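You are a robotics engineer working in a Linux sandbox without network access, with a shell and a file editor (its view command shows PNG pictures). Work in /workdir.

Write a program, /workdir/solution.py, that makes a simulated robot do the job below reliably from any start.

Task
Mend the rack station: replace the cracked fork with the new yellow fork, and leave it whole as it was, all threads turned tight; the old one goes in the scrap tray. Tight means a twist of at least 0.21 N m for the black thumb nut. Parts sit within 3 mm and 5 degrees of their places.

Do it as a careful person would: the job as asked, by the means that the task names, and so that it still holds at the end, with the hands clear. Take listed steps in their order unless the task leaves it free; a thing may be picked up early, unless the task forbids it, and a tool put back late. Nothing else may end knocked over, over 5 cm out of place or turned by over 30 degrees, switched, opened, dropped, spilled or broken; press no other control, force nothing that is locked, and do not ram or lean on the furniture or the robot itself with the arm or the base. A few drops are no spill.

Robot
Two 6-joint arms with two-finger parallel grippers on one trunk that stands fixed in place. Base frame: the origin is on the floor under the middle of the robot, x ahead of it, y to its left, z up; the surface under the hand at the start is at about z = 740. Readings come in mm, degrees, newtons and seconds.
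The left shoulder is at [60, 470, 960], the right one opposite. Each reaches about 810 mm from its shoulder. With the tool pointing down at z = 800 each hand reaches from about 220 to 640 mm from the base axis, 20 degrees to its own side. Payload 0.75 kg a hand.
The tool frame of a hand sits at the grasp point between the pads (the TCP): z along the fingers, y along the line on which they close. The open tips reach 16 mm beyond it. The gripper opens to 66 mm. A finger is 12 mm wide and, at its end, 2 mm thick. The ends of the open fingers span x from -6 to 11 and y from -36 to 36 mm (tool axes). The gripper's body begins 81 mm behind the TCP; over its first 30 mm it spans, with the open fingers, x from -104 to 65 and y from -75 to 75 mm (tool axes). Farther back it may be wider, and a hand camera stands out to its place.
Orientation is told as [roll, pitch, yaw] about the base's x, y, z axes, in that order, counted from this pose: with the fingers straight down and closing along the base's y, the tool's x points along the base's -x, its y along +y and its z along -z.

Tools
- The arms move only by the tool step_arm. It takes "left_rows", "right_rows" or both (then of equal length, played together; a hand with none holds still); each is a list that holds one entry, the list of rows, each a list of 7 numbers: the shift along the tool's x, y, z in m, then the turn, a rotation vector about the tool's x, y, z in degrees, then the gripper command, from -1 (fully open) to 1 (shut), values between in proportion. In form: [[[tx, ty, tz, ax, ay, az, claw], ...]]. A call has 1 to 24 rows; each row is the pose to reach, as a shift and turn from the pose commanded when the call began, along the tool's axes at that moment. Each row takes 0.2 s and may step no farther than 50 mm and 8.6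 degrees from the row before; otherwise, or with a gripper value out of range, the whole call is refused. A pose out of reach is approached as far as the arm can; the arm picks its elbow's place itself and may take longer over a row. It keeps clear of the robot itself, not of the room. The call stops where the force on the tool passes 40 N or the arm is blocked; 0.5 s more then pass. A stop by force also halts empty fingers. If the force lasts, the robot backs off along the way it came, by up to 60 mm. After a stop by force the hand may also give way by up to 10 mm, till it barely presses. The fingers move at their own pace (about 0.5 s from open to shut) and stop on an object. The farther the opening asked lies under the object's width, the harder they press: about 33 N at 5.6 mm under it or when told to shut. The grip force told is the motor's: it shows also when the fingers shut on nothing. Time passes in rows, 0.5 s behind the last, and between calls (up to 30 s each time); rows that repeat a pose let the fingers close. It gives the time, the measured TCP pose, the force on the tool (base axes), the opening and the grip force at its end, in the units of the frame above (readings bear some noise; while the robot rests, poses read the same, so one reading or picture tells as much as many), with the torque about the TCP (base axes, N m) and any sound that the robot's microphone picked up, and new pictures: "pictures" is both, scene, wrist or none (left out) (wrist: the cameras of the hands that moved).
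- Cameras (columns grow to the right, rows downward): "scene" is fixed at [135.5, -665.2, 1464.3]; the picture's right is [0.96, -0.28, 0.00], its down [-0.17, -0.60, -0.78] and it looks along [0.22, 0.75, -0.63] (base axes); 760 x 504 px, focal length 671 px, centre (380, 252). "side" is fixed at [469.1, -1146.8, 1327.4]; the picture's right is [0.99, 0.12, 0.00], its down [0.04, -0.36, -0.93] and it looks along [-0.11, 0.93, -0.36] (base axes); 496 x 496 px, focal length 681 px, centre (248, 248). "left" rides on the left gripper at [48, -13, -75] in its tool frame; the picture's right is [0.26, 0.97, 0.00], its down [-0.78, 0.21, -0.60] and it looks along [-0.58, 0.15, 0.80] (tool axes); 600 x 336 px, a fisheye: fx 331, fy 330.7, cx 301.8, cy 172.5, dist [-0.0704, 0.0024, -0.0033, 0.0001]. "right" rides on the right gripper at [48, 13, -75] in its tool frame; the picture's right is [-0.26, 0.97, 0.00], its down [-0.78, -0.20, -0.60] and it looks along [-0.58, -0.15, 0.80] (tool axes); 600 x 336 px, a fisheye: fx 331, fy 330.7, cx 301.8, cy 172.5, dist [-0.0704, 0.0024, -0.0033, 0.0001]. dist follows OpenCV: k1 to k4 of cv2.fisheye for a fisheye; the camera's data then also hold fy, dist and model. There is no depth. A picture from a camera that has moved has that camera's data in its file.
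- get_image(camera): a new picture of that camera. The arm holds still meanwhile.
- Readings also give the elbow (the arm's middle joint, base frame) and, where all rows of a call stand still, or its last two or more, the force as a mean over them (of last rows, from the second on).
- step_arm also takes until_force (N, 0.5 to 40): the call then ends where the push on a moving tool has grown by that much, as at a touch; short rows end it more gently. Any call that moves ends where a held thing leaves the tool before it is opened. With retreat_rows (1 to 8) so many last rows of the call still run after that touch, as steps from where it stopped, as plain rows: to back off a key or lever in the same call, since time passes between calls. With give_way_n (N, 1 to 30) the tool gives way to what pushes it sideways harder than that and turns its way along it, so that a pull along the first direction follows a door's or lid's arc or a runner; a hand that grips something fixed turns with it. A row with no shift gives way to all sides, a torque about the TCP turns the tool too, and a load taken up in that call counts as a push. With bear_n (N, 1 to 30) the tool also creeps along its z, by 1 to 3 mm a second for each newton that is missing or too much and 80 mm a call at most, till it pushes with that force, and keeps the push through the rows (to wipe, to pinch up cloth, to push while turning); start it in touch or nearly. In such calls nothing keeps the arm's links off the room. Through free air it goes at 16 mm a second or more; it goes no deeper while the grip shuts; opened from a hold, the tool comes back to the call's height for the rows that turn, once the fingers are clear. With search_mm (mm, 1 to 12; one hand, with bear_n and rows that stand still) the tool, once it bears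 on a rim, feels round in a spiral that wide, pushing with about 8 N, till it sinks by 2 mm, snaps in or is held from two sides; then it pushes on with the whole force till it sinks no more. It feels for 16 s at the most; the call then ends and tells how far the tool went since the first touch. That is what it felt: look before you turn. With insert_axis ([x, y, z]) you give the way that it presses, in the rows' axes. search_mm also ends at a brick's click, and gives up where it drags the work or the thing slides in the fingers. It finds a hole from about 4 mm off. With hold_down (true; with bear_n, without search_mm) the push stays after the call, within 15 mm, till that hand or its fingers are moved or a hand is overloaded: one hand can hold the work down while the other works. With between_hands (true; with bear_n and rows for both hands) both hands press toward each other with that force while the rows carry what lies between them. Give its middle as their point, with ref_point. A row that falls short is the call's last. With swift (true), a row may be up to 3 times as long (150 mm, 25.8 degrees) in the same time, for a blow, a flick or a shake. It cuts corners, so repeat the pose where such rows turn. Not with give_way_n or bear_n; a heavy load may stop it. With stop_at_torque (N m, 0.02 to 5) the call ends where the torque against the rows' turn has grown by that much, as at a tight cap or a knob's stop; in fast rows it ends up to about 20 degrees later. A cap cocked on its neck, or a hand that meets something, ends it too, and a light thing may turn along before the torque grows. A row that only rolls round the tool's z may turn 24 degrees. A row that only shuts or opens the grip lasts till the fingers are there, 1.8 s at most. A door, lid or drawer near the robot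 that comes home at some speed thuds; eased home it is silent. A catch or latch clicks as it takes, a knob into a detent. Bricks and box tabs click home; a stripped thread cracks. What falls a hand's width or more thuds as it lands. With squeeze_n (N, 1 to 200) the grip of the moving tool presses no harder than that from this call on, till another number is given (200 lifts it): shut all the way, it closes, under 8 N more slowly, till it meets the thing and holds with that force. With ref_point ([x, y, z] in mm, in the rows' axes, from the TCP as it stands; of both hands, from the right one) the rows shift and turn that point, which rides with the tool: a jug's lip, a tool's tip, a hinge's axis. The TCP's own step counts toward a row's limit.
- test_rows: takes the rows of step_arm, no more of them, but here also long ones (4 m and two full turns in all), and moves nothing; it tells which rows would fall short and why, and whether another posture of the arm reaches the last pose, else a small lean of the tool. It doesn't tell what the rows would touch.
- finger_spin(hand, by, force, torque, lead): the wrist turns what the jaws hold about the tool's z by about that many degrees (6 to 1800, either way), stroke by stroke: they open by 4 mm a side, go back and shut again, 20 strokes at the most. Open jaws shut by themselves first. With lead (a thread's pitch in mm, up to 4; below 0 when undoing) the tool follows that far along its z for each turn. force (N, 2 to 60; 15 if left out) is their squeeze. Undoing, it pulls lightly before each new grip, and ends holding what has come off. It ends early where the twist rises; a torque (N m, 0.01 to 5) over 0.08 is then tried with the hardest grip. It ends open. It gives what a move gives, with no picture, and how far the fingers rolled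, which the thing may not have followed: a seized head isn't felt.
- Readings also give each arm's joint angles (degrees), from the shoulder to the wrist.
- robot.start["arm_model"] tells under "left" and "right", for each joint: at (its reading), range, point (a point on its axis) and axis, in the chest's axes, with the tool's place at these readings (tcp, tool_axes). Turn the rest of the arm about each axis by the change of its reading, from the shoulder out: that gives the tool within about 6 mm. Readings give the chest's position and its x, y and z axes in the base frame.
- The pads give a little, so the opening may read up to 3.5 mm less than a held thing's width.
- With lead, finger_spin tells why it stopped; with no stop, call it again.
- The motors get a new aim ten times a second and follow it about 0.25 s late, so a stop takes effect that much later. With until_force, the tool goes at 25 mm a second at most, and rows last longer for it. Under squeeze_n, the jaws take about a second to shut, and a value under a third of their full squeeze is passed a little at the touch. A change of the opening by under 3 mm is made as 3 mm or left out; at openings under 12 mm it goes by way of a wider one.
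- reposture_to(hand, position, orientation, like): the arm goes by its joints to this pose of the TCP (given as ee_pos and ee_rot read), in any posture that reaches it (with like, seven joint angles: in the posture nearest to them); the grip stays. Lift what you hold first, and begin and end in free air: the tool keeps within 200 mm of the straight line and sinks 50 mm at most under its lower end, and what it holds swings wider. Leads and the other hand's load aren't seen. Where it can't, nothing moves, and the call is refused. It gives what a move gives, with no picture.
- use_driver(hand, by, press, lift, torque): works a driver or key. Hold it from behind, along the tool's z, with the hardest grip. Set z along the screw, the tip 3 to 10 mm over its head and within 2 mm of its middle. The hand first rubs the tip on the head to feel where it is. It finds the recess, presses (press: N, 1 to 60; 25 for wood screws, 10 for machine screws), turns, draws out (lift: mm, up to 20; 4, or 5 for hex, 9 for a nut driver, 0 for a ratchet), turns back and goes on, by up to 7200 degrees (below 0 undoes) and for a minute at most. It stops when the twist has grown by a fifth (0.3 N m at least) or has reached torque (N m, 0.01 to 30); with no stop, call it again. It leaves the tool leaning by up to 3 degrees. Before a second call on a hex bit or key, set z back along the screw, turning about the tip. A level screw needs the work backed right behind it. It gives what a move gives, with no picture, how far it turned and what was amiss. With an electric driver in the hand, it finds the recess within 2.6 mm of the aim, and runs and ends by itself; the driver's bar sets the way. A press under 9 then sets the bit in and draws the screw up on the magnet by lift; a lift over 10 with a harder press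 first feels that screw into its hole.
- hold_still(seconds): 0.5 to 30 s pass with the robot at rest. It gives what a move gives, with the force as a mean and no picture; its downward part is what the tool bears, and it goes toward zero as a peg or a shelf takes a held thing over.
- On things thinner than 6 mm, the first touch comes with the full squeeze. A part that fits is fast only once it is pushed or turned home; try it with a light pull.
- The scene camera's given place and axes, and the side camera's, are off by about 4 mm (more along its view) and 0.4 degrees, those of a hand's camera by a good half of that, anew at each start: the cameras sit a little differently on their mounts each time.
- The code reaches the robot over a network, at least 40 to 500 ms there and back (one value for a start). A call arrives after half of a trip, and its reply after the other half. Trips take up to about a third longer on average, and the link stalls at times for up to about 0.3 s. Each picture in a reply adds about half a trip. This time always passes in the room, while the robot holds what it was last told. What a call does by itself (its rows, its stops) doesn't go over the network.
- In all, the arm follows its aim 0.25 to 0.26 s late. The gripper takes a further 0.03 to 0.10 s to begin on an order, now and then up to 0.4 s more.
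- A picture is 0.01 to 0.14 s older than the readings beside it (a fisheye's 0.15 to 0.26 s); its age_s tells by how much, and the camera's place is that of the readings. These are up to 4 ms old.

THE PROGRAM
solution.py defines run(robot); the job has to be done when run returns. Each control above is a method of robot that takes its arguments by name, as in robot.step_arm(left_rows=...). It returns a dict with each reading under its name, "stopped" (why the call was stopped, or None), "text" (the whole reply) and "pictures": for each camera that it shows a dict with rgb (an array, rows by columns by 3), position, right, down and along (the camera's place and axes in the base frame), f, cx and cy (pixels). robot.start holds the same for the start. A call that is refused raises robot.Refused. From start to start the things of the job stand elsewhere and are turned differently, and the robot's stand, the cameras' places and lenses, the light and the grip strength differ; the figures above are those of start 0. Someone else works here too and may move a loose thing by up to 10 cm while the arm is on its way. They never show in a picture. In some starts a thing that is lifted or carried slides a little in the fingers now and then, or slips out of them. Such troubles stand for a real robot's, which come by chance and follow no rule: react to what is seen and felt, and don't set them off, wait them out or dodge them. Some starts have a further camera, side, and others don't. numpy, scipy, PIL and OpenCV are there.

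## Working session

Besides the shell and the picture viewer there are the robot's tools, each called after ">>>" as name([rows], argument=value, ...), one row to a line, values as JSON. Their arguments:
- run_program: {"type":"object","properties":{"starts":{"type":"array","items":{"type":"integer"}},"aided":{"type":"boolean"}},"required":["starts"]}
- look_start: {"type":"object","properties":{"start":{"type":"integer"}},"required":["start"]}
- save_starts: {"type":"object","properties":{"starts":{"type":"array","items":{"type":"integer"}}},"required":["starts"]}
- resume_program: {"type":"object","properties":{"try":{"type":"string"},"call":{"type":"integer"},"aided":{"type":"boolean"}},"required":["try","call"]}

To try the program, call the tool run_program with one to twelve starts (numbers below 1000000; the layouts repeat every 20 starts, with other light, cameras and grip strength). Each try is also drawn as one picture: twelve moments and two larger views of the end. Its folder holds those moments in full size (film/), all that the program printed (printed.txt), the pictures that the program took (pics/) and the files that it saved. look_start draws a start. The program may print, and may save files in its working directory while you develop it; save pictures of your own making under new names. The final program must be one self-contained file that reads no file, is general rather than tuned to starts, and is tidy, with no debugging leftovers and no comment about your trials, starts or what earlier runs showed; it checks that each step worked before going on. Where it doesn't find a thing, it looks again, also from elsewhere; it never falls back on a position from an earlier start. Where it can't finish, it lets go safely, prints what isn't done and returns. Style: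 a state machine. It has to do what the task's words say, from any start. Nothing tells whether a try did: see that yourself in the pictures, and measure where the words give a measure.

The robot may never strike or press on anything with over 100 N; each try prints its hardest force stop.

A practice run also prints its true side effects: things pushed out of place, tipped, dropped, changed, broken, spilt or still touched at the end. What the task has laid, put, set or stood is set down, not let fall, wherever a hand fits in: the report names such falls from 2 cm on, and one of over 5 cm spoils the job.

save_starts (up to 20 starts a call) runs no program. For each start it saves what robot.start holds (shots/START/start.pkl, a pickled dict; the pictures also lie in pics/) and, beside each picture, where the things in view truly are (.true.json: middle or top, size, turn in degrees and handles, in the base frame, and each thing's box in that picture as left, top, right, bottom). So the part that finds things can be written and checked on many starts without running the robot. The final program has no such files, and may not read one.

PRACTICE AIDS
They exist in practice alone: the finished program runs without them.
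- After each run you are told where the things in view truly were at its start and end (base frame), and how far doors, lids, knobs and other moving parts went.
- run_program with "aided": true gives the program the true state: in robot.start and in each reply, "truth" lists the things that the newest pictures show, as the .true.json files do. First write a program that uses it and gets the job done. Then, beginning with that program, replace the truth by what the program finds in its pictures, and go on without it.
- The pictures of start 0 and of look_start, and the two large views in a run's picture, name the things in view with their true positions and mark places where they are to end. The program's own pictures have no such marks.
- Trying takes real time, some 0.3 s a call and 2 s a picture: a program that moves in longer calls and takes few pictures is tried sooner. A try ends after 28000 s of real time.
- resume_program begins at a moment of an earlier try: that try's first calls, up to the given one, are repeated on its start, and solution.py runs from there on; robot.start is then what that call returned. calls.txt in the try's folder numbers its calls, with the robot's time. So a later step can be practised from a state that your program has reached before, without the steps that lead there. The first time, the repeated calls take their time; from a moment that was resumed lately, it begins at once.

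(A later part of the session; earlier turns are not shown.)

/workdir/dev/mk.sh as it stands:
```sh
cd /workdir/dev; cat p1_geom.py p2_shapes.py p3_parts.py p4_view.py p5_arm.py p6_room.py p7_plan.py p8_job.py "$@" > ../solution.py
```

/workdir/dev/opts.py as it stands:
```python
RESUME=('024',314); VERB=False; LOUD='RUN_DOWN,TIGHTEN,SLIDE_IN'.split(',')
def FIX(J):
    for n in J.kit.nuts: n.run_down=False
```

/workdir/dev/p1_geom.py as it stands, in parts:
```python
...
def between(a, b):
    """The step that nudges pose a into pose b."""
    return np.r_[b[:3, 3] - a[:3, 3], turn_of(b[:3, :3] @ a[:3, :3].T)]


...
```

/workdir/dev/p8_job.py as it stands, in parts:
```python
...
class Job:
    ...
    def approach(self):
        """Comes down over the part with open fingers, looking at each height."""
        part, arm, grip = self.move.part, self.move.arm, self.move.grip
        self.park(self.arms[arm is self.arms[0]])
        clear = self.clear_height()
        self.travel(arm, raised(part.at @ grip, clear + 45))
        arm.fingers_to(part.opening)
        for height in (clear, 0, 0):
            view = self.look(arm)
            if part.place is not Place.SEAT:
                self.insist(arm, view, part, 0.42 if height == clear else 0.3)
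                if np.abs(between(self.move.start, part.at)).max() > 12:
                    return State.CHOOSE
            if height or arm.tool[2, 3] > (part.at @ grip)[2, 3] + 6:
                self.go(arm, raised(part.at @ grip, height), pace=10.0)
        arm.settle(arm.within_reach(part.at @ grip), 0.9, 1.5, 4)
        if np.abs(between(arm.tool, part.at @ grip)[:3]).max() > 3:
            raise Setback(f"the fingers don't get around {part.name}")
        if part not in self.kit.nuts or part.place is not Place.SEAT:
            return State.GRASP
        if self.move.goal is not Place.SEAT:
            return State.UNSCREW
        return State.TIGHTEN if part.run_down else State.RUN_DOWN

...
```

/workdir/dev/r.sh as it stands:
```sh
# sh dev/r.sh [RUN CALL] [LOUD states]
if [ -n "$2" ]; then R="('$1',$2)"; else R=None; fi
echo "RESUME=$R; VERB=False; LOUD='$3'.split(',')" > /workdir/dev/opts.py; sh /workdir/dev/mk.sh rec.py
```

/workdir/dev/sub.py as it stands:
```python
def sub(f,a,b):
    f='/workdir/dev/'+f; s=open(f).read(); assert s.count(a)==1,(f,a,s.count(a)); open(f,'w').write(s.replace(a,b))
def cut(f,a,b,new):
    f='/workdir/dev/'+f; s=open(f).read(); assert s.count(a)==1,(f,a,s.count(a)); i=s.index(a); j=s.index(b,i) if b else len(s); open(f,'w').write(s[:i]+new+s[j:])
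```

```bash
cd /workdir && cat dev/p6_room.py dev/p7_plan.py dev/rec.py
```

```text
# --------------------------------------------------------------------------
# The room that is left on the table
# --------------------------------------------------------------------------

CELL = 2.0
CELLS = grid(0, 900, -700, 700, CELL).reshape(450, 700, 3)
STAND_FRONT, STAND_TOP = 180.0, 837.0
CLUTTER_HEIGHT = 45.0
LEAFLET_HEIGHT, LEAFLET_SLOPE = 270.0, 1.4


def cells(points):
    index = np.round((points[..., :2] - CELLS[0, 0, :2]) / CELL).astype(int)
    return np.clip(index, 0, np.array(CELLS.shape[:2]) - 1)


def widened(image, margin):
    size = 2 * int(round(margin / CELL)) + 1
    return cv2.dilate(image, cv2.getStructuringElement(cv2.MORPH_ELLIPSE, (size, size)))


def tops(things):
    """The height of the things over each cell, zero where there are none."""
    heights = np.zeros(CELLS.shape[:2], np.float32)
    for corners in sorted((carry(at, hull) for shape, at in things for hull in shape.hulls), key=lambda c: c[:, 2].max()):
        cv2.fillConvexPoly(heights, cv2.convexHull(cells(corners)[:, ::-1].astype(np.int32)), float(corners[:, 2].max()))
    return heights


def bare_vote(view, camera, things):
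    """For each cell: 1 where it shows as the plain top that the things stand on, -1 where not, 0 where it is hidden."""
    local = carry(inv(camera), CELLS)
    pixels = view.project(local)
    shown = view.inside(pixels) & (local[..., 2] > 0)
    shown[shown] = np.isinf(trace([(shape, inv(camera) @ at) for shape, at in things] + view.blockers, unit(local[shown]))[0])
    plain = shown & (sample(np.linalg.norm(np.dstack(view.slope(1.5)), axis=2), pixels) < 18)
    taken = tops(things)
    seeds = plain & (widened(taken, 45) > 0) & (widened(taken, 15) == 0)
    if seeds.sum() < 200:
        return np.zeros(shown.shape)
    colours = sample(cv2.GaussianBlur(view.planes, (0, 0), 1.5), pixels)
    usual = np.median(colours[seeds], axis=0)
    plain &= np.all(np.abs(colours - usual) < usual[0] * np.array([0.35, 0.09, 0.07]), axis=2)
    return shown * (2.0 * joined(plain, seeds) - 1)


def joined(region, seeds):
    """The pieces of the region that hold a fair share of the seeds."""
    labels = cv2.connectedComponents(cv2.erode(region.astype(np.uint8), np.ones((3, 3))), connectivity=4)[1]
    votes = np.bincount(labels[seeds], minlength=labels.max() + 1)
    votes[0] = 0
    return widened((votes[labels] > 0.04 * seeds.sum()).astype(np.uint8), 4) > 0


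def ground_heights(sights, things, station):
    """Heights to keep above: the table where it is bare, the leaflet behind the station, clutter elsewhere."""
    votes = np.array([bare_vote(view, camera, things) for view, camera in sights])
    under = widened(tops(things), 24) > 0
    bare = joined(under | (votes.max(0) > 0) & (votes.sum(0) >= 0), under)
    pieces, sizes = cv2.connectedComponentsWithStats((~bare).astype(np.uint8))[1:3]
    bare |= sizes[pieces, cv2.CC_STAT_AREA] < 150
    inward = CELL * cv2.distanceTransform((~bare).astype(np.uint8), cv2.DIST_L2, 5)
    behind = carry(inv(station), CELLS)[..., 0] > 40
    heights = TABLE_Z + ~bare * np.minimum(6 + LEAFLET_SLOPE * inward, np.where(behind, LEAFLET_HEIGHT, CLUTTER_HEIGHT))
    heights[CELLS[..., 0] < STAND_FRONT] = STAND_TOP
    return heights.astype(np.float32)


def sheet(x0, x1, y0, y1, z, step):
    x, y = np.meshgrid(*(np.linspace(a, b, int((b - a) / step) + 2) for a, b in ((x0, x1), (y0, y1))))
    return np.c_[x.ravel(), y.ravel(), np.full(x.size, z)]


HAND_BODY = np.r_[sheet(-33, 33, -78, 78, -78, 14), sheet(40, 68, -28, 28, -72, 14), sheet(-126, -45, -28, 28, -83, 14)]
FINGER = np.concatenate([sheet(np.interp(-z, (-16, 16, 67), (-3, -12, -31)), np.interp(-z, (-16, 16, 67), (10, 15, 26)),
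                               0, np.interp(-z, (-16, 16, 67), (2, 15, 33)), z, 7)
                         for z in (16, 8, 0, -8, -16, -26, -36, -50, -67)])


def finger_points(gap):
    points = FINGER + (0, gap / 2, 0)
    return np.r_[points, points * (1, -1, 1)]


class Relief:
    """The heights of everything on the table, to test hands and their loads against."""

    def __init__(self, ground, things):
        self.heights = {0: np.maximum(ground, tops(things))}

    def room(self, points, margin):
        """How far the points stay above everything within the margin around them."""
        if margin not in self.heights:
            self.heights[margin] = widened(self.heights[0], margin)
        index = cells(points)
        return float(np.min(points[:, 2] - self.heights[margin][index[:, 0], index[:, 1]]))

    def admits(self, tool, gap, extra=0):
        """Whether a hand fits in at this pose, with some extra margin for its body."""
        return (self.room(carry(tool, HAND_BODY), 8 + extra) > 6 + extra / 2
                and self.room(carry(tool, finger_points(gap)), 4) > 0)


# --------------------------------------------------------------------------
# The parts, and the choice of arm, grip and place for each move
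# --------------------------------------------------------------------------

Place = Enum("Place", "SEAT TABLE TRAY HAND LOST")
BETWEEN_ARMS = pose((320, 0, TABLE_Z))
EASY_REACH = 550.0
SPINNING_GRIP = hand_at(0, 0, 25, 0)


class Setback(Exception):
    """A step has not worked out."""


class Part:
    """A loose thing: what is known of its kind, and where it is believed to be."""

    def __init__(self, name, shape, seat=None, grips=(), width=0.0, opening=FULL_GAP, lead=0.0, rest=0.0, period=360,
                 tint=None):
        self.name, self.shape, self.seat, self.grips = name, shape, seat, grips
        self.width, self.opening = width, opening
        self.lead, self.rest = lead, rest
        self.period, self.tint = period, tint
        self.top = shape.points[:, 2].max()
        self.cloud = shape.points[::3]
        self.place, self.at = Place.LOST, None
        self.tight = self.run_down = True

    @property
    def lift(self):
        """How far it must rise in its seat's direction to come free."""
        return self.lead + 8

    @property
    def group(self):
        return [(self.shape, pose())]


class Kit:
    """All loose things of the job. A part's lead is the height over its seat at which it meets its pins or studs."""

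    def __init__(self):
        fork_grips = [hand_at(-18, 0, 20, 0, 20), hand_at(-22, 0, 18.5, 180, -18), hand_at(-28, 0, 19, 0),
                      hand_at(-30, 0, 19, 180), hand_at(-16, 0, 20, 0, 32), hand_at(-20, 0, 20, 180, 20),
                      hand_at(-20, 0, 18.5, 0, -18)]
        bar_grips = [pinch_at(0, 5 * side, 6.3, -90 * side, lean) for lean in (0, 14, 28, -12) for side in (1, -1)]
        nut_grips = [pinch_at(0, 0, 12, side * yaw, lean) for yaw in (50, 20, 80) for lean in (0, 24) for side in (1, -1)]
        holder_grips = [pinch_at(0, 0, 62.5, side * yaw, lean) for yaw in (60, 30, 90, 0, 135) for lean in (0, 20)
                        for side in (1, -1)]
        fork = dict(seat=pose((0, 0, BLOCK_TOP)), grips=fork_grips, width=55.0, lead=PIN_TOP - BLOCK_TOP)
        self.old_fork = Part("the cracked fork", OLD_FORK, tint=OCHRE, **fork)
        self.new_fork = Part("the yellow fork", NEW_FORK, tint=YELLOW, **fork)
        self.bar = Part("the clamp bar", BAR, pose((0, 0, BAR_SEAT)), bar_grips, 23.6, 40.0, STUD_TOP - BAR_SEAT, period=180)
        self.nuts = [Part(f"the {name} nut", NUT, pose((0, side * STUD_Y, NUT_SEAT)),
                          nut_grips, 28.6, 44.0, STUD_TOP - NUT_SEAT, rest=8.0, period=0)
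                     for name, side in (("right", -1), ("left", 1))]
        self.holder = Part("the tool holder", HOLDER, pose((SLOT_X, 0, HOLDER_SEAT)), holder_grips, 29.5, period=180)
        self.tray = Part("the scrap tray", TRAY, period=180, tint=RED)
        self.all = [self.old_fork, self.new_fork, self.bar, *self.nuts, self.holder, self.tray]

    def things(self, *but):
        return [(part.shape, part.at) for part in self.all if part not in but and part.place not in (Place.HAND, Place.LOST)]

    def nut_to_turn(self):
        """Once the forks are changed: a nut that only lies on its stud, else the higher loose one if both are on."""
        loose = [nut for nut in self.nuts if nut.place is self.new_fork.place is Place.SEAT and not nut.tight]
        if not all(nut.place is Place.SEAT for nut in self.nuts):
            loose = [nut for nut in loose if not nut.run_down]
        return max(loose, key=lambda nut: nut.at[2, 3], default=None)

    def need(self):
        """The part that has to move next and its goal, or None when all are where they belong."""
        if self.old_fork.place is Place.SEAT:
            for part in (self.holder, *self.nuts, self.bar):
                if part.place is Place.SEAT:
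                    return part, Place.TABLE
        if self.old_fork.place is not Place.TRAY:
            return self.old_fork, Place.TRAY
        for part in (self.new_fork, self.bar, *self.nuts[::-1], self.holder):
            if part.place is not Place.SEAT:
                return part, Place.SEAT
        return None


@dataclass
class Move:
    """One part's way from its start to a target; grip is the tool's pose in the part's frame."""
    part: Part
    arm: Arm
    grip: np.ndarray
    start: np.ndarray
    goal: Place
    target: np.ndarray


class Planner:
    """Finds a way for one part among all the others. Variants above zero shuffle the choice of spots."""

    def __init__(self, part, kit, arms, station, ground, variant=0):
        self.part, self.kit, self.arms, self.station, self.variant = part, kit, arms, station, variant
        self.relief = Relief(ground, [(BASE, station)] + kit.things(part))
        self.seat = station @ part.seat
        self.extra = 0

    def can(self, arm, tool, lift=12.0):
        return (arm.chain.stretch(tool) < WRIST_REACH + 10 and self.relief.admits(tool, self.part.opening, self.extra)
                and arm.reaches(tool, lift))

    def holds(self):
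        """Each arm with each grip, the better ones first: an arm near its full stretch is unsteady."""
        def stretch(arm, grip):
            return arm.chain.stretch(self.seat @ grip)

        if self.part in self.kit.nuts and self.part.place is Place.SEAT:
            arm = min(self.arms, key=lambda arm: stretch(arm, SPINNING_GRIP))
            facing = np.sign(self.seat[1, 3] - arm.chain.shoulder[1])
            return [(arm, inv(self.seat) @ arm.within_reach(self.seat @ rolled(facing * yaw) @ SPINNING_GRIP, self.part.lift))
                    for yaw in (50, 20, 80)]
        ranked = [(k / 4 + max(stretch(arm, grip) - EASY_REACH, 0) / 15 + stretch(arm, grip) / 1000, arm, grip)
                  for k, grip in enumerate(self.part.grips) for arm in self.arms]
        return [hold[1:] for hold in sorted(ranked, key=lambda hold: hold[0])]

    def starts(self, at, holds, seated=False):
        """The holds that can take the part at this pose, each with that pose as turned for it."""
        turns = (0,) if self.part.period or seated else sorted(range(-150, 181, 30), key=abs)
        for arm, grip in holds:
            for angle in turns:
                if self.can(arm, at @ rolled(angle) @ grip, self.part.lift if seated else 12.0):
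                    yield arm, grip, at @ rolled(angle)
                    break

    def targets(self, goal):
        """The poses that the part may be put in, the better ones first."""
        if goal is Place.SEAT:
            return [self.seat]
        if goal is Place.TRAY:
            spots = carry(self.kit.tray.at, sheet(-36, 36, -16, 16, TRAY_FLOOR, 9))
            spots, margin = spots[np.argsort(np.linalg.norm(spots - self.kit.tray.at[:3, 3], axis=1))], 8
        else:
            spots, margin = self.free_spots(), 16 + self.extra
        yaws = yaw_of(self.part.at) + np.array(sorted(range(-165, 181, 15), key=abs))
        centring = pose(-self.part.shape.middle * (1, 1, 0))
        turned = [rolled(yaw) @ centring for yaw in yaws[:1 if self.part is self.kit.holder else None]]
        clouds = [carry(at, self.part.cloud) for at in turned]
        return (pose(spot) @ at for spot in spots for at, cloud in zip(turned, clouds)
                if self.relief.room(cloud + spot, margin) > -0.5)

    def free_spots(self):
        """Bare spots around the station: near it for low parts, away from all work for the tall holder."""
        x, y = self.station[:2, 3]
        spots = grid(x - 210, x + 31, y - 285, y + 271, 15)

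        def away(at):
            return np.linalg.norm(spots - at[:3, 3], axis=1)

        if self.part is self.kit.holder:
            work = [self.station, self.kit.tray.at, self.kit.new_fork.at @ pose(NEW_FORK.middle)]
            cost = -np.min([away(at) for at in work], axis=0) - 0.5 * away(BETWEEN_ARMS)
        elif self.part in (self.kit.old_fork, self.kit.new_fork):
            cost = away(BETWEEN_ARMS)
        else:
            cost = away(self.seat) + 2 * np.maximum(170 - away(BETWEEN_ARMS), 0)
        cost += np.random.default_rng([self.variant, self.kit.all.index(self.part)]).normal(0, 25 * self.variant, len(spots))
        return [spot for spot in spots[np.argsort(cost)]
                if self.relief.room(spot[None], 44 if self.part is self.kit.holder else 30) > -0.5]

    def ends(self, goal, holds):
        """Each target with each of the holds that can bring the part there."""
        for target in self.targets(goal):
            for hold in holds:
                if self.can(hold[0], target @ hold[1], self.part.lift if goal is Place.SEAT else 12.0):
                    yield hold, target

    def fetch(self, goal):
        """The move that brings the part to the goal, or to a spot on the table from where another hold can."""
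        part, holds = self.part, self.holds()
        for relay, self.extra in ((False, 10), (False, 0), (True, 10), (True, 0), (False, -4), (True, -4)):
            starts = list(self.starts(part.at, holds, part.place is Place.SEAT))
            later = [hold for hold in holds if relay and any(self.ends(goal, [hold]))]
            if not starts or relay and not later:
                continue
            for (arm, grip, at), target in self.ends(Place.TABLE if relay else goal, starts):
                if not relay or any(self.starts(target, later)):
                    return Move(part, arm, grip, at, Place.TABLE if relay else goal, target)
        return None

    def put_away(self, arm, grip, goal, wished):
        """The target for the part that this arm holds: the one wished for, if that will do."""
        self.extra = -4
        for angle in (0,) if self.part.period else sorted(range(-165, 181, 15), key=abs):
            if (self.relief.room(carry(wished, self.part.cloud), 6) > -0.5 and self.can(arm, wished @ rolled(angle) @ grip)):
                return wished @ rolled(angle)
        for self.extra in (10, 0, -4):
            for _, target in self.ends(goal, [(arm, grip)]):
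                return target
        raise Setback(f"there is no room for {self.part.name}")


def rehearse(kit, arms, station, ground, variant, aside=None):
    """Plays the rest of the job through in thought, first moving a part aside. Gives the moves and whether they end it."""
    states = [(part.place, part.at) for part in kit.all]
    moves, need = [], (aside, Place.TABLE) if aside else kit.need()
    while need and len(moves) < 16:
        move = Planner(need[0], kit, arms, station, ground, variant).fetch(need[1])
        if move is None:
            break
        moves.append(move)
        move.part.place, move.part.at = move.goal, move.target
        need = kit.need()
    for part, (place, at) in zip(kit.all, states):
        part.place, part.at = place, at
    return moves, need is None


def next_move(kit, arms, station, ground):
    """The first move of a way that ends the job, else of the way that gets farthest."""
    parked = [part for part in (kit.holder, kit.bar, *kit.nuts) if part.place is Place.TABLE]
    trials = [(variant, None) for variant in range(6)] + [(variant, part) for variant in (1, 3) for part in parked]
    best = []
    for variant, aside in trials:
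        moves, whole = rehearse(kit, arms, station, ground, variant, aside)
        if whole:
            return moves[0]
        if not aside and len(moves) > len(best):
            best = moves
    if not best:
        raise Setback(f"no hand can move {kit.need()[0].name}")
    return best[0]




# ---- development wrapper ----
import pickle as _pk, traceback as _tb, sys as _sys, io as _io, os as _os, glob as _glob, time as _time
np.set_printoptions(precision=1,suppress=True,linewidth=200)
_out=open('out.txt','w')
class _Rec:
    def __init__(s,r,start,n0=0): s.__dict__.update(r=r,start=start,log=[('start',{},start)],n0=n0,last=r.start,seen={})
    @property
    def n(s): return s.n0+len(s.log)-1
    def __getattr__(s,n):
        a=getattr(s.r,n)
        if n=='Refused': return a
        def f(**k):
            res=a(**k); s.log.append((n,k,res)); s.__dict__['last']={**s.last,**res}
            if res.get('stopped') or res.get('sound'): say('  !',str(res.get('stopped'))[:90],res.get('sound') or '')
            if 'out of reach' in res.get('text',''): say('  ! out of reach')
            return res
        return f
def say(*a): print(REC.n,*[('%.2f'%x if isinstance(x,(float,np.floating)) else x) for x in a],file=_out,flush=True)
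def _nm(J,shape): return {BASE:'base',NUT:'nut',BAR:'bar',OLD_FORK:'old',NEW_FORK:'new',HOLDER:'holder',TRAY:'tray'}.get(shape,'fingers')
_TN={'old':'cracked fork','new':'yellow fork','bar':'clamp bar','nut':'black thumb nut','holder':'empty tool holder','tray':'scrap tray'}
def _truth(J,part,at):
    T=REC.last.get('truth') or []; S0=getattr(J,'S0',None)
    c=[t for t in T if t['name']==_TN[_nm(J,part.shape)]]
    if not c or S0 is None: return ''
    mid=carry(S0@inv(J.station)@at,part.shape.middle); t=min(c,key=lambda t:np.linalg.norm(t['centre']-mid))
    return 'true-belief %s yaw %.0f tilt %.0f/%.0f'%(np.round(t['centre']-mid).astype(int),wrap(t['yaw']+90-yaw_of(S0@inv(J.station)@at),180) if part.period else 0,t['tilt'],tilt_of(at))
def _patch(cls,name):
    def deco(f):
        old=getattr(cls,name); setattr(cls,name,lambda *a,**k:f(old,*a,**k))
    return deco
@_patch(Arm,'sight')
def _(old,arm,view,group,at,*a,**k):
    t0=arm.tool; r=old(arm,view,group,at,*a,**k); nm=_nm(JOB,group[0][0]); d=between(t0,arm.tool)
    if nm=='base':
        if r[1].count>20 and (r[1].score<.45 or np.abs(d).max()>1.2) or VERB: say('  see',arm.side[0],r[1].score,r[1].count,d)
    elif nm=='nut' and STATE in LOUD and a and a[0][2,2]>4: say('  gauge',r[1].score,r[1].count,'h',float(JOB.nut_height()),'saw',None if r[0] is None else float(r[0][2,3]-836))
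    elif r[0] is None or r[1].score<.5 or np.abs(between(at,r[0])).max()>2.5 or VERB: say('  '+nm,r[1].score,r[1].count,None if r[0] is None else between(at,r[0])[[0,1,5]],d if np.abs(d).max()>1 else '')
    return r
@_patch(Job,'watch_load')
def _(old,J,arm,view,load):
    h=J.held; old(J,arm,view,load); d=between(h,J.held); back=inv(arm.tool@arm.mount); at=inv(arm.mount)@J.held
    e=Edges(view,load.group,at,[(s,back@p) for s,p in J.things()]); sc=e.score(at)
    if VERB or sc<.4 or np.abs(d).max()>1: say('  held',sc,len(e.points),d,_truth(J,load,arm.tool@J.held))
@_patch(Job,'pick_out')
def _(old,J,view,camera,group,*a,**k):
    r=old(J,view,camera,group,*a,**k); say('  pick',_nm(J,group[0][0]),r[1],None if r[0] is None else (r[0][:2,3],round(yaw_of(r[0])))); return r
def _rel(J):
    m=J.move; arm=m.arm
    if m.part.place is Place.HAND: return 'part',between(pose(),inv(m.target)@arm.tool@J.held)
    return 'tool',between(pose(),inv(m.part.at@m.grip)@arm.tool)[:3]
@_patch(Job,'go')
def _(old,J,arm,target,**k):
    try: old(J,arm,target,**k)
    finally:
        if (VERB or STATE in LOUD) and J.move and k.get('pace',30)<3: say('  go' if k.get('free') is False else '  fly',_rel(J)[1],'lag %.1f'%between(arm.tool,target)[2],'Fz %.0f'%arm.force[2])
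@_patch(Arm,'settle')
def _(old,arm,target,*a,**k):
    n=REC.n; r=old(arm,target,*a,**k)
    if VERB or not r: say('  settle',r,REC.n-n,between(arm.tool,target))
    return r
@_patch(Arm,'roll')
def _(old,arm,angle,*a,**k):
    t=arm.twist; r=old(arm,angle,*a,**k)
    if arm.gap<35 and (VERB or STATE in LOUD): say('  roll %.0f got %.1f'%(angle,arm.twist-t),'T',float(arm.resistance),'e5 %.1f'%yaw_of(inv(arm.read)@arm.aim),'z',float((inv(JOB.station)@arm.tool)[2,3]),'gap',arm.gap)
    return r
def _objects(J): return dict([('robot',J.robot),('job',J),('kit',J.kit)]+[(a.side,a) for a in J.arms]+[(p.name,p) for p in J.kit.all])
_SKIP=('robot','chain','shape','grips','cloud','arms','kit','all','seat','width','opening','lead_','rest','period','tint','top','name')
def _snap(J,state):
    objs=_objects(J); ids={id(o):k for k,o in objs.items()}
    data={k:{a:(('MOVE',vars(v)) if isinstance(v,Move) else ('PLACE',v.name) if isinstance(v,Place) else v) for a,v in vars(o).items() if a not in _SKIP and not (a=='lead' and isinstance(o,Part))} for k,o in objs.items() if k not in('robot','kit')}
    class P(_pk.Pickler):
        def persistent_id(s,o): return ids.get(id(o)) or ('@'+o.name if isinstance(o,Place) else None)
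    b=_io.BytesIO(); P(b).dump(data); SNAPS[REC.n]=(state.name,b.getvalue())
def _restore(J,blob):
    objs=_objects(J)
    class U(_pk.Unpickler):
        def persistent_load(s,k): return Place[k[1:]] if k[0]=='@' else objs[k]
    for k,d in U(_io.BytesIO(blob)).load().items():
        for a,v in d.items(): setattr(objs[k],a,Move(**v[1]) if isinstance(v,tuple) and v and isinstance(v[0],str) and v[0]=='MOVE' else Place[v[1]] if isinstance(v,tuple) and v and isinstance(v[0],str) and v[0]=='PLACE' else v)
def _state(st):
    @_patch(Job,st.name.lower())
    def _(old,J):
        global STATE
        STATE=st.name; _snap(J,st); m=J.move; t0=_time.process_time()
        if st.name=='APPROACH':
            gi=[i for i,q in enumerate(m.part.grips) if np.allclose(q,m.grip)]
            say('==',m.part.name,m.arm.side,'grip',gi,'~%.0f'%tilt_of(m.grip),'%.0f'%m.arm.chain.stretch(J.station@m.part.seat@m.grip),m.part.place.name,'->',m.goal.name,(inv(J.station)@m.target)[:2,3],'t=%d'%REC.last['time_s'])
        elif st.name not in('CHOOSE',): say(st.name)
        try: r=old(J)
        except Exception as e: say('  SETBACK',repr(e)[:200]); raise
        if st.name=='SURVEY':
            tr={t['name']:t for t in REC.start.get('truth',[])}
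            if 'clamp bar' in tr: J.S0=upright(*tr['clamp bar']['centre'][:2],740)
            cv2.imwrite('ground.png',np.clip(Relief(J.ground,J.things()).heights[0]-740,0,127).astype(np.uint8)[::-1,::-1]*2)
        if st.name in('SET_DOWN','LOWER_ON','SLIDE_IN') and _truth(J,m.part,m.part.at): say('  placed',between(m.target,m.part.at),_truth(J,m.part,m.part.at))
        if _time.process_time()-t0>25: say('  cpu',_time.process_time()-t0)
        return r
for _s in State:
    if _s.name!='DONE': _state(_s)
SNAPS={}; STATE=''; EXP=None; FIX=lambda J:None
exec(open('/workdir/dev/opts.py').read())
def run(robot):
    global REC,JOB
    try:
        if RESUME:
            old=_pk.load(open(_glob.glob('/workdir/runs/%s*/snaps.pkl'%RESUME[0])[0],'rb')); name,blob=old['snaps'][RESUME[1]]
            SNAPS.update({k:v for k,v in old['snaps'].items() if k<RESUME[1]})
            REC=_Rec(robot,old['start'],RESUME[1]); JOB=Job(REC); _restore(JOB,blob); FIX(JOB); EXP(JOB) if EXP else JOB.run(State[name])
        else:
            REC=_Rec(robot,robot.start); JOB=Job(REC); JOB.run()
        say('END t=%d setbacks %d'%(REC.last['time_s'],JOB.setbacks))
    except Exception: say(_tb.format_exc()); print(_tb.format_exc()[-900:])
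    finally:
        _pk.dump(dict(start=REC.start,snaps=SNAPS),open('snaps.pkl','wb')); _pk.dump([None]*REC.n0+REC.log,open('log.pkl','wb'))
```

```bash
cd /workdir && cat dev/p2_shapes.py dev/p4_view.py dev/base.py dev/pics.py
```

```text
# --------------------------------------------------------------------------
# Shapes: convex solids that hide things, and the edges that show in pictures
# --------------------------------------------------------------------------

# Rough looks of the materials: brightness, yellowness, redness, and how far the brightness may be off.
BLACK = (55, 0, 0, 15)
WHITE = (215, -5, 0, 15)
STEEL = (140, -3, 0, 60)
DARK_STEEL = (100, 0, 0, 30)
OCHRE = (120, 90, 40, 30)
YELLOW = (200, 160, 25, 30)
BEIGE = (170, 20, 20, 20)
OLIVE = (115, 20, 10, 20)
RED = (105, 60, 140, 20)
GROUND = (170, 0, 0, 35)


def ring(radius, z, centre=(0, 0), count=16):
    angle = np.arange(count) * 2 * np.pi / count
    return np.c_[centre[0] + radius * np.cos(angle), centre[1] + radius * np.sin(angle), np.full(count, z)]


class Shape:
    """A rigid thing: its solids, its fixed edges and its round sides."""

    def __init__(self, step=2.0):
        self.step = step
        self.solids = []
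        self.hulls = []
        self.sides = []
        self.points = np.zeros((0, 3))
        self.tangents = np.zeros((0, 3))

    def solid(self, corners, look):
        planes = np.unique(np.round(ConvexHull(corners).equations, 4), axis=0)
        corners = np.asarray(corners, float)
        self.hulls.append(corners)
        middle = (corners.min(0) + corners.max(0)) / 2
        self.solids.append((planes, np.array(look, float), middle, np.linalg.norm(corners - middle, axis=1).max()))

    def edge(self, a, b, margin=1.0):
        a, b = np.array(a, float), np.array(b, float)
        length = np.linalg.norm(b - a)
        count = max(1, int((length - 2 * margin) / self.step + 0.5))
        share = 0.5 + (np.arange(count) - (count - 1) / 2) * self.step / length
        self.add(a + share[:, None] * (b - a), np.tile(unit(b - a), (count, 1)))

    def add(self, points, tangents):
        self.points = np.r_[self.points, points]
        self.tangents = np.r_[self.tangents, tangents]

    def circle(self, radius, z, centre=(0, 0), keep=None, fewest=12):
        points = ring(radius, z, centre, max(fewest, int(2 * np.pi * radius / self.step)))
        if keep is not None:
            points = points[keep(points)]
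        self.add(points, unit(np.cross(UP, points - (centre[0], centre[1], z))))

    def outline(self, corners, z, closed=True):
        for a, b in zip(corners, corners[1:] + corners[:1] if closed else corners[1:]):
            self.edge((*a, z), (*b, z))

    def prism(self, corners, z0, z1, look, edges=True):
        self.solid([(*c, z) for c in corners for z in (z0, z1)], look)
        if edges:
            self.outline(corners, z0)
            self.outline(corners, z1)
            for c in corners:
                self.edge((*c, z0), (*c, z1))

    def box(self, x0, x1, y0, y1, z0, z1, look, edges=True):
        self.prism([(x0, y0), (x1, y0), (x1, y1), (x0, y1)], z0, z1, look, edges)

    def round(self, r0, r1, z0, z1, look, centre=(0, 0), rims=(0, 1)):
        self.solid(np.r_[ring(r0, z0, centre, 20), ring(r1, z1, centre, 20)], look)
        for k in rims:
            self.circle((r0, r1)[k], (z0, z1)[k], centre)
        self.sides.append((np.array(centre, float), r0, r1, z0, z1))

    def spot(self, radius, z, centre, look):
        """The mouth of a hole in a level face."""
        self.solid(np.r_[ring(radius, z + 0.02, centre), ring(radius, z + 0.04, centre)], look)
        self.circle(radius, z + 0.04, centre, fewest=int(2 * radius ** 2))

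    @property
    def middle(self):
        return (self.points.min(0) + self.points.max(0)) / 2

    def edges_from(self, eye):
        """All edge points and their directions, with the outlines of round sides as seen from eye."""
        points, tangents = [self.points], [self.tangents]
        for centre, r0, r1, z0, z1 in self.sides:
            slope = (r1 - r0) / (z1 - z0)
            offset = eye[:2] - centre
            cosine = (r0 + slope * (eye[2] - z0)) / (np.linalg.norm(offset) + 1e-9)
            if abs(cosine) >= 0.98:
                continue
            count = max(1, int((z1 - z0) / self.step))
            share = (np.arange(count)[:, None] + 0.5) / count
            for sign in (-1, 1):
                angle = np.arctan2(offset[1], offset[0]) + sign * np.arccos(cosine)
                out = np.array([np.cos(angle), np.sin(angle)])
                a, b = np.r_[centre + r0 * out, z0], np.r_[centre + r1 * out, z1]
                points.append(a + share * (b - a))
                tangents.append(np.tile(unit(b - a), (count, 1)))
        return np.concatenate(points), np.concatenate(tangents)

    def hit(self, eye, rays, shrink=0.0):
        """For rays from eye: the distance to the nearest solid, and the look of the face that is met."""
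        depth = np.full(len(rays), np.inf)
        looks = np.zeros((len(rays), 4))
        rise = np.zeros(len(rays))
        for planes, look, middle, radius in self.solids:
            along = rays @ (middle - eye)
            near = np.flatnonzero(np.sum((middle - eye) ** 2) - along ** 2 < radius ** 2)
            if not len(near):
                continue
            slope = rays[near] @ planes[:, :3].T
            slope[np.abs(slope) < 1e-9] = 1e-9
            reach = -(planes[:, :3] @ eye + planes[:, 3] + shrink) / slope
            entries = np.where(slope < 0, reach, -np.inf)
            enter = entries.max(1)
            met = (enter < np.where(slope > 0, reach, np.inf).min(1)) & (enter > 0) & (enter < depth[near])
            depth[near[met]] = enter[met]
            looks[near[met]] = look
            rise[near[met]] = planes[entries[met].argmax(1), 2]
        return depth, looks * (0.75 + 0.25 * rise[:, None])


# --------------------------------------------------------------------------
# Pictures, and the fitting of shapes to the edges in them
# --------------------------------------------------------------------------

class View:
    """One picture with its lens. Poses of things are told in the camera's frame."""

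    def __init__(self, picture):
        self.rgb = np.asarray(picture["rgb"], np.float32)
        self.focus = np.array([picture["f"], picture.get("fy", picture["f"])], float)
        self.centre = np.array([picture["cx"], picture["cy"]], float)
        self.dist = np.array(picture["dist"], float) if picture.get("model") == "fisheye" else None
        u, _, v = np.linalg.svd(np.array([picture["right"], picture["down"], picture["along"]], float).T)
        self.told = pose(picture["position"], u @ v)
        self.height, self.width = self.rgb.shape[:2]
        red, green, blue = np.moveaxis(self.rgb, 2, 0)
        self.planes = np.dstack([0.35 * red + 0.5 * green + 0.15 * blue, (red + green) / 2 - blue, red - green])
        self.slopes = {}
        self.blockers = []

    def bend(self, angle):
        square = angle * angle
        k = self.dist
        return 1 + square * (k[0] + square * (k[1] + square * (k[2] + square * k[3])))

    def project(self, points):
        flat = points[..., :2]
        if self.dist is None:
            return self.centre + self.focus * flat / np.maximum(points[..., 2:], 1e-6)
        radius = np.linalg.norm(flat, axis=-1, keepdims=True) + 1e-9
        angle = np.minimum(np.arctan2(radius, points[..., 2:]), 1.5)
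        return self.centre + self.focus * flat * (angle * self.bend(angle) / radius)

    def rays(self, pixels):
        flat = (np.asarray(pixels, float) - self.centre) / self.focus
        if self.dist is None:
            return unit(np.concatenate([flat, np.ones_like(flat[..., :1])], -1))
        radius = np.linalg.norm(flat, axis=-1, keepdims=True) + 1e-9
        angle = radius
        for _ in range(8):
            angle = radius / self.bend(np.minimum(angle, 1.4))
        return np.concatenate([flat * np.sin(angle) / radius, np.cos(angle)], -1)

    def inside(self, pixels, margin=3):
        u, v = pixels[..., 0], pixels[..., 1]
        within = (u > margin) & (u < self.width - 1 - margin) & (v > margin) & (v < self.height - 1 - margin)
        if self.dist is not None:
            within &= np.hypot(u - self.centre[0], v - self.centre[1]) < 0.53 * self.width
        return within

    def slope(self, blur):
        """Colour gradients, across and down, against the local brightness."""
        if blur not in self.slopes:
            smooth = cv2.GaussianBlur(self.planes, (0, 0), blur)
            scale = (blur + 1) * 15 / (cv2.GaussianBlur(self.planes[..., 0], (0, 0), 6)[..., None] + 30)
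            self.slopes[blur] = [cv2.Sobel(smooth, cv2.CV_32F, 1 - k, k) * scale for k in (0, 1)]
        return self.slopes[blur]


def sample(image, pixels):
    return cv2.remap(image, pixels.astype(np.float32), None, cv2.INTER_LINEAR, borderMode=cv2.BORDER_REPLICATE)


def trace(things, rays, shrink=0.0):
    """The nearest of the things, each a shape and its pose, along rays from the camera."""
    depth = np.full(len(rays), np.inf)
    looks = np.tile(np.array(GROUND, float), (len(rays), 1))
    for shape, at in things:
        reach, look = shape.hit(inv(at)[:3, 3], rays @ at[:3, :3], shrink)
        nearer = reach < depth
        depth[nearer], looks[nearer] = reach[nearer], look[nearer]
    return depth, looks


class Edges:
    """The edges of a group of things that show in a view, and the contrast to expect across each."""

    def __init__(self, view, group, at, others=(), whole=False):
        self.view = view
        things = [(shape, at @ place) for shape, place in group]
        points, tangents = [], []
        for shape, place in things:
            own_points, own_tangents = shape.edges_from(inv(place)[:3, 3])
            points.append(carry(place, own_points))
            tangents.append(own_tangents @ place[:3, :3].T)
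        points, tangents = np.concatenate(points), np.concatenate(tangents)
        pixels = view.project(points)
        along = view.project(points + 0.1 * tangents) - pixels
        distance = np.linalg.norm(points, axis=1)
        keep = (view.inside(pixels) | whole) & (points[:, 2] > 10)
        keep &= np.linalg.norm(along, axis=1) > 0.025 * view.focus[0] / distance
        things += list(others)
        index = np.flatnonzero(keep)
        index = index[trace(things, unit(points[index]), 0.3)[0] > distance[index] - 0.5]
        points, pixels, distance = points[index], pixels[index], distance[index]
        normals = unit(along[index])[:, ::-1] * (1, -1)
        sides = [trace(things, view.rays(pixels + 1.3 * k * normals))[1] for k in (-1, 1)]
        contrast = (sides[1] - sides[0])[:, :3]
        size, unsure = np.linalg.norm(contrast, axis=1), np.hypot(sides[0][:, 3], sides[1][:, 3])
        keep = size > 22
        for offset in () if whole else ((4, 0), (-4, 0), (0, 4), (0, -4)):
            keep &= trace(view.blockers, view.rays(pixels + offset))[0] > distance
        self.points = carry(inv(at), points[keep])
        self.normals = normals[keep]
        self.colours = unit(contrast[keep])
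        self.signed = (size > unsure)[keep]
        self.weights = np.minimum(np.maximum(size, 0.7 * unsure)[keep] / 80, 1.0)

    def thin(self, count):
        index = np.unique(np.linspace(0, len(self.points) - 1, count).astype(int))
        self.points, self.normals = self.points[index], self.normals[index]
        self.colours, self.signed, self.weights = self.colours[index], self.signed[index], self.weights[index]

    def response(self, pixels, blur):
        """How strongly the expected edges show at pixels, an array of edges by places."""
        across, down = (np.einsum("npc,nc->np", sample(s, pixels), self.colours) for s in self.view.slope(blur))
        strength = across * self.normals[:, :1] + down * self.normals[:, 1:]
        askew = across * self.normals[:, 1:] - down * self.normals[:, :1]
        return np.where(self.signed[:, None], strength, np.abs(strength)) - 0.5 * np.abs(askew)

    def match(self, at, reach, blur):
        """The way to the likeliest edge along each normal, in pixels, and the trust in it."""
        pixels = self.view.project(carry(at, self.points))
        steps = np.arange(-reach - 0.5, reach + 0.75, 0.5)
        profile = self.response(pixels[:, None] + steps[None, :, None] * self.normals[:, None], blur)
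        left, middle, right = profile[:, :-2], profile[:, 1:-1], profile[:, 2:]
        quality = np.where((middle >= left) & (middle > right) & (middle > 8), middle / (np.abs(middle) + 40), 0)
        best = (quality * np.exp(-0.5 * (steps[1:-1] / (0.7 * reach)) ** 2)).argmax(1)
        pick = np.arange(len(best)), best
        shift = 0.25 * (left[pick] - right[pick]) / np.minimum(left[pick] - 2 * middle[pick] + right[pick], -1e-6)
        return steps[1:-1][best] + np.clip(shift, -0.5, 0.5), quality[pick]

    def score(self, at):
        """The share of the expected edges that are found in place."""
        if len(self.points) < 8:
            return 0.0
        way, quality = self.match(at, 2.5, 0.8)
        return float(np.sum(self.weights * np.minimum(quality * 2, 1) * np.exp(-0.5 * (way / 1.2) ** 2))
                     / self.weights.sum())


def image_motion(view, at, points):
    """How the points' pixels move with a nudge of their pose: points by 2 by 6."""
    placed = carry(at, points)
    pixels = view.project(placed)
    shift = np.stack([(view.project(placed + 0.05 * axis) - pixels) / 0.05 for axis in np.eye(3)], -1)
    return np.concatenate([shift, np.radians(1) * np.cross((placed - at[:3, 3])[:, None], shift)], -1)


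class Fit:
    """Where a group lies in the camera's frame, how sure that is, and how well its edges show."""

    def __init__(self, at, doubt, score=0.0, count=0):
        self.at, self.doubt, self.score, self.count = at, doubt, score, count


def refine(view, group, at, guess, doubt, others=(), reaches=(6, 4, 3, 2.5, 2.5)):
    """Draws the group from the pose at on to the nearest edges; guess and doubt are what was known before."""
    known = np.linalg.inv(doubt)
    edges, stiffness = None, known
    for k, reach in enumerate(reaches):
        if k % 2 == 0:
            edges = Edges(view, group, at, others)
        if len(edges.points) < 8:
            return Fit(guess, doubt)
        way, quality = edges.match(at, reach, max(0.8, reach / 4))
        motion = np.einsum("nij,ni->nj", image_motion(view, at, edges.points), edges.normals)
        pull, step = known @ between(at, guess), np.zeros(6)
        for width in (0.7, 0.45, 0.35):
            weight = 0.6 * edges.weights * quality / (1 + ((way - motion @ step) / (width * reach)) ** 2) ** 2
            stiffness = known + motion.T @ (motion * weight[:, None])
            step = np.linalg.solve(stiffness, pull + motion.T @ (weight * way))
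        at = nudge(at, step)
    return Fit(at, np.linalg.inv(stiffness), edges.score(at), len(edges.points))


def locate(view, group, guess, doubt, others=(), tries=3):
    """Finds the group in the view within the doubt about its guessed pose."""
    edges = Edges(view, group, guess, others)
    if len(edges.points) < 8:
        return Fit(guess, doubt)
    random = np.random.default_rng(0)
    edges.thin(160)
    pixels = view.project(carry(guess, edges.points))
    root = np.linalg.cholesky(doubt)
    motion = image_motion(view, guess, edges.points) @ root
    _, sizes, axes = np.linalg.svd(motion.reshape(-1, 6) / np.sqrt(len(pixels)), full_matrices=False)
    if sizes[0] < 1.5:
        return refine(view, group, guess, guess, doubt, others)
    motion = motion @ axes.T
    count = int(np.clip(20 * np.prod(np.maximum(sizes / 1.5, 1)), 300, 5000))
    pool = random.normal(0, 1.2, (count, 6)) * np.minimum(sizes / 3, 1)
    for blur, kept in ((3.0, 40), (2.0, 25), (1.2, 0)):
        found = edges.response(pixels[:, None] + np.einsum("nij,pj->npi", motion, pool), blur)
        merit = edges.weights @ (found / (np.abs(found) + 30)) / edges.weights.sum() - 0.004 * np.sum(pool ** 2, 1)
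        pool = pool[np.argsort(-merit)]
        if kept:
            children = np.repeat(distinct(pool, sizes, blur, kept), 40, 0)
            children[np.arange(len(children)) % 40 > 0] += (
                random.normal(0, 1, (len(children) // 40 * 39, 6)) * np.minimum(0.7 * blur / sizes, 0.6))
            pool = children
    starts = [nudge(guess, root @ axes.T @ z) for z in distinct(pool, sizes, 4.0, tries)]
    fits = [refine(view, group, start, guess, doubt, others) for start in starts]
    known = np.linalg.inv(doubt)
    return max(fits, key=lambda f: f.score - 0.004 * between(f.at, guess) @ known @ between(f.at, guess))


def distinct(pool, sizes, apart, count):
    """The first members of the pool that lie some pixels apart."""
    chosen = pool[:1]
    for member in pool[1:400]:
        if len(chosen) < count and np.linalg.norm((chosen - member) * sizes, axis=1).min() > apart:
            chosen = np.r_[chosen, member[None]]
    return chosen




def scan(view, camera, group, spots, yaws, others=(), tint=None, count=5):
    """Tries the group upright at all the spots and yaws. Gives the likeliest poses, the best first."""
    back = inv(camera)
    middle = carry(group[0][1], group[0][0].middle)
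    centres = carry(back, spots + middle[2] * UP)
    pixels, distance = view.project(centres), np.linalg.norm(centres, axis=1)
    keep = view.inside(pixels) & (trace([(shape, back @ at) for shape, at in others], unit(centres))[0] > distance)
    if tint is not None:
        chroma = np.array(tint[1:3]) / np.linalg.norm(tint[1:3])
        tinted = view.planes[..., 1:] @ chroma / (view.planes[..., 0] + 30) > 0.2
        keep &= sample(cv2.dilate(tinted.astype(np.uint8), np.ones((7, 7))), pixels[None])[0] > 0
    spots, distance = spots[keep], distance[keep]
    tiles = np.unique(np.floor(spots[:, :2] / 120), axis=0, return_inverse=True)[1].ravel()
    found = []
    for tile in np.unique(tiles):
        members = spots[tiles == tile]
        centre = members.mean(0)
        blur = float(np.clip(round(3.0 * view.focus[0] / distance[tiles == tile].mean()), 2, 5))
        for yaw in yaws:
            at = upright(*centre, yaw) @ pose(-middle * (1, 1, 0))
            edges = Edges(view, group, back @ at, whole=True)
            if len(edges.points) < 8:
                continue
            edges.thin(70)
            pixels = view.project(carry(back, carry(at, edges.points)[:, None] + (members - centre)))
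            strength = edges.response(pixels, blur) * view.inside(pixels)
            merit = edges.weights @ (strength / (np.abs(strength) + 30)) / edges.weights.sum()
            found += [(merit[k], pose(members[k] - centre) @ at) for k in np.argsort(-merit)[:12]]
    chosen = []
    for _, at in sorted(found, key=lambda entry: -entry[0]):
        if len(chosen) < count and all(np.linalg.norm(between(at, other) * (1, 1, 1, 0, 0, 0.6)) > 12 for other in chosen):
            chosen.append(at)
    return chosen


def grid(x0, x1, y0, y1, step):
    """Spots on the table."""
    x, y = np.meshgrid(np.arange(x0, x1, step), np.arange(y0, y1, step), indexing="ij")
    return np.stack([x, y, np.full(x.shape, TABLE_Z)], -1).reshape(-1, 3)
exec(open('/workdir/dev/model0.py').read()); exec(open('/workdir/dev/p3_parts.py').read()); exec(open('/workdir/dev/p5_arm.py').read())
def log(run):
    import glob
    return pickle.load(open(sorted(glob.glob('/workdir/runs/%s*/log.pkl'%run))[0],'rb'))
class Fake:
    def __init__(s,start): s.start=start
def replay(L,side):
    """yields index, arm (absorbed), commanded joints"""
    a=Arm(Fake(L[0][2]),side)
    for i,(n,k,r) in enumerate(L):
        if n=='step_arm' and side+'_rows' in k:
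            row=np.array(k[side+'_rows'][0][-1]); a.aim=a.aim@pose(row[:3]*1000,turn(row[3:6])); a.absorb(r)
            yield i,a,a.chain.solve(a.aim,a.joints),r
SEATS=dict(fork=(OLD_FORK,pose((0,0,70))),bar=(BAR,pose((0,0,84))),left=(NUT,pose((0,48,96))),right=(NUT,pose((0,-48,96))),holder=(HOLDER,pose((-60,0,28))))
def sights(L,verbose=False):
    """replays the KF; yields index, arm, view, seats, station pose, fit, correction"""
    tr={t['name']:t for t in L[0][2]['truth']}; c=tr['clamp bar']['centre']; S=upright(c[0],c[1],740)
    want=dict(fork=('cracked fork',(-30,0,77)),bar=('clamp bar',(0,0,90)),left=('black thumb nut',(0,48,105)),right=('black thumb nut',(0,-48,105)),holder=('empty tool holder',(-60,0,91)))
    seats=dict(SEATS); F=Fake(L[0][2]); arms={h:Arm(F,h) for h in ('left','right')}
    for i,(n,k,r) in enumerate(L):
        if 'left_ee_pos' in r:
            for a in arms.values(): a.absorb(r)
        if n=='get_image' and k['camera'] in arms:
            a=arms[k['camera']]; F.get_image=lambda camera:r
            for key,(name,p) in want.items():
                d=[np.linalg.norm(t['centre']-carry(S,p)) for t in r['truth'] if t['name']==name]
                if key in seats and d and min(d)>1.8 and (name!='black thumb nut' or min(d)<60 or len(d)==2): del seats[key]
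            v=a.look(); t0=a.tool; at,f=a.sight(v,[(BASE,pose())]+list(seats.values()),S,least=.35)
            yield i,a,v,dict(seats),S,f,between(t0,a.tool)
exec(open('/workdir/dev/p6_room.py').read())
def truths(things):
    d={t['name']:t for t in things}; r={}
    c=d['clamp bar']['centre']; r['S']=upright(c[0],c[1],740)
    t=d['yellow fork']; r['F']=upright(*t['centre'][:2],740,t['yaw']+90)@pose((30,0,0))
    t=d['scrap tray']; r['T']=upright(*t['centre'][:2],740,t['yaw']+90)
    return r
exec(open('/workdir/dev/p7_plan.py').read())
def calls(run,side,a,b):
    """commanded vs measured, for calls a..b"""
    L=log(run); st=pickle.load(open(sorted(__import__('glob').glob('/workdir/runs/%s*/snaps.pkl'%run))[0],'rb'))['start']; arm=Arm(Fake(st),side); first=True
    for i,e in enumerate(L):
        if e is None: continue
        n,k,r=e
        if n=='step_arm' and side+'_rows' in k:
            row=np.array(k[side+'_rows'][0][-1]); arm.aim=arm.aim@pose(row[:3]*1000,turn(row[3:6])); arm.absorb(r); aim=arm.aim
            if r['stopped'] or 'out of reach' in r['text']: arm.aim=arm.read
            if a<=i<=b: yield i,arm,aim,k,r
def job_at(run,call):
    """the Job as at the last snapshot before call, with the arms' readings of that call"""
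    import glob
    g=dict(globals()); 
    if 'Job' not in g:
        exec(open('/workdir/dev/p8_job.py').read(),globals())
        src=open('/workdir/dev/rec.py').read(); import io as _io; globals().update(_io=_io,_pk=pickle)
        exec(src[src.index('def _objects'):src.index('def _state')],globals())
    old=pickle.load(open(sorted(glob.glob('/workdir/runs/%s*/snaps.pkl'%run))[0],'rb')); k=max(c for c in old['snaps'] if c<=call)
    F=Fake(old['start']); J=Job(F); _restore(J,old['snaps'][k][1]); L=log(run)
    for i in range(k+1,call+1):
        if 'left_ee_pos' in L[i][2]:
            for a in J.arms: a.absorb(L[i][2])
    F.get_image=lambda camera:L[call][2]
    return J,old['snaps'][k][0]
import sys; exec(open('/workdir/dev/base.py').read())
L=log(sys.argv[1]); sc=float(sys.argv[3]); ims=[]
for i in sys.argv[4:]:
    for h,p in L[int(i)][2]['pictures'].items():
        im=cv2.resize(np.ascontiguousarray(p['rgb']),None,fx=sc,fy=sc,interpolation=cv2.INTER_CUBIC); cv2.putText(im,i,(3,18),0,.6,(0,255,0),2); ims.append(im)
mont(ims,'v/m.png',int(sys.argv[2]))
```

```bash
cd /workdir && python3 - <<'E'
exec(open('dev/sub.py').read())
sub('p8_job.py',"""        if np.abs(between(arm.tool, part.at @ grip)[:3]).max() > 3:
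""","""        if np.any(np.abs(between(arm.tool, part.at @ grip)[:3]) > (3, 3, 5)):
""")
E
sh dev/r.sh 024 314 RUN_DOWN,TIGHTEN,SLIDE_IN; cat >> dev/opts.py <<'E'
def FIX(J):
    for n in J.kit.nuts: n.run_down=False
E
ls runs | tail -3
```

```text
023_start1
024_start1
025_start1
```

>>> resume_program(try="024_start1", call=314, aided=true)

```text
start 1: the program ran to its end; ended at 645 s after 14 calls; force stops 0; side effects: none; picture: runs/026_start1/film.png
truly, at the start (base frame, mm): yellow fork middle [364.0, 124.0, 747.0], turned 131.0 degrees; clamp bar middle [455.0, -10.0, 830.0], turned -90.0 degrees; empty tool holder middle [395.0, -10.0, 831.0], turned -90.0 degrees; black thumb nut middle [455.0, 38.0, 845.0], turned -90.0 degrees; black thumb nut middle [455.0, -58.0, 845.0], turned -90.0 degrees; cracked fork middle [425.0, -10.0, 817.0], turned -90.0 degrees; fork scrap top [440.0, -210.0, 744.0], turned -90.0 degrees; scrap tray middle [440.0, -210.0, 752.0], turned -90.0 degrees; flange disc middle [355.0, -380.0, 744.0], turned -90.0 degrees; long sanding strip middle [460.0, -380.0, 763.0], turned 0.0 degrees; rack station leaflet middle [637.0, -10.0, 873.0], turned -90.0 degrees; long sanding strip middle [460.0, -418.0, 763.0], turned 0.0 degrees; long sanding strip middle [460.0, -456.0, 763.0], turned 0.0 degrees; flange disc middle [355.0, -470.0, 744.0], turned -90.0 degrees; long strip rack middle [460.0, -475.0, 747.0], turned -90.0 degrees; long sanding strip middle [460.0, -494.0, 763.0], turned 0.0 degrees
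truly, at the end (base frame, mm): yellow fork middle [425.0, -10.0, 817.0], turned -90.0 degrees; clamp bar middle [456.0, -11.0, 830.0], turned -90.0 degrees; empty tool holder middle [276.0, -295.0, 802.0], turned -90.0 degrees; black thumb nut middle [455.0, 38.0, 853.0], turned -34.0 degrees; black thumb nut middle [303.0, -175.0, 749.0], turned -33.0 degrees; cracked fork middle [436.0, -210.0, 751.0], turned -90.0 degrees; fork scrap top [441.0, -210.0, 744.0], turned -90.0 degrees; flange disc middle [355.0, -380.0, 744.0], turned -90.0 degrees; flange disc middle [355.0, -470.0, 744.0], turned -90.0 degrees; long sanding strip middle [460.0, -380.0, 763.0], turned 0.0 degrees; long sanding strip middle [460.0, -418.0, 763.0], turned 0.0 degrees; scrap tray middle [441.0, -210.0, 752.0], turned -90.0 degrees; slotted hub middle [345.0, -560.0, 758.0], turned -90.0 degrees; long sanding strip middle [460.0, -456.0, 763.0], turned 0.0 degrees; long sanding strip middle [460.0, -494.0, 763.0], turned 0.0 degrees; long strip rack middle [460.0, -475.0, 747.0], turned -90.0 degrees
approach: the fingers don't get around the left nut
```

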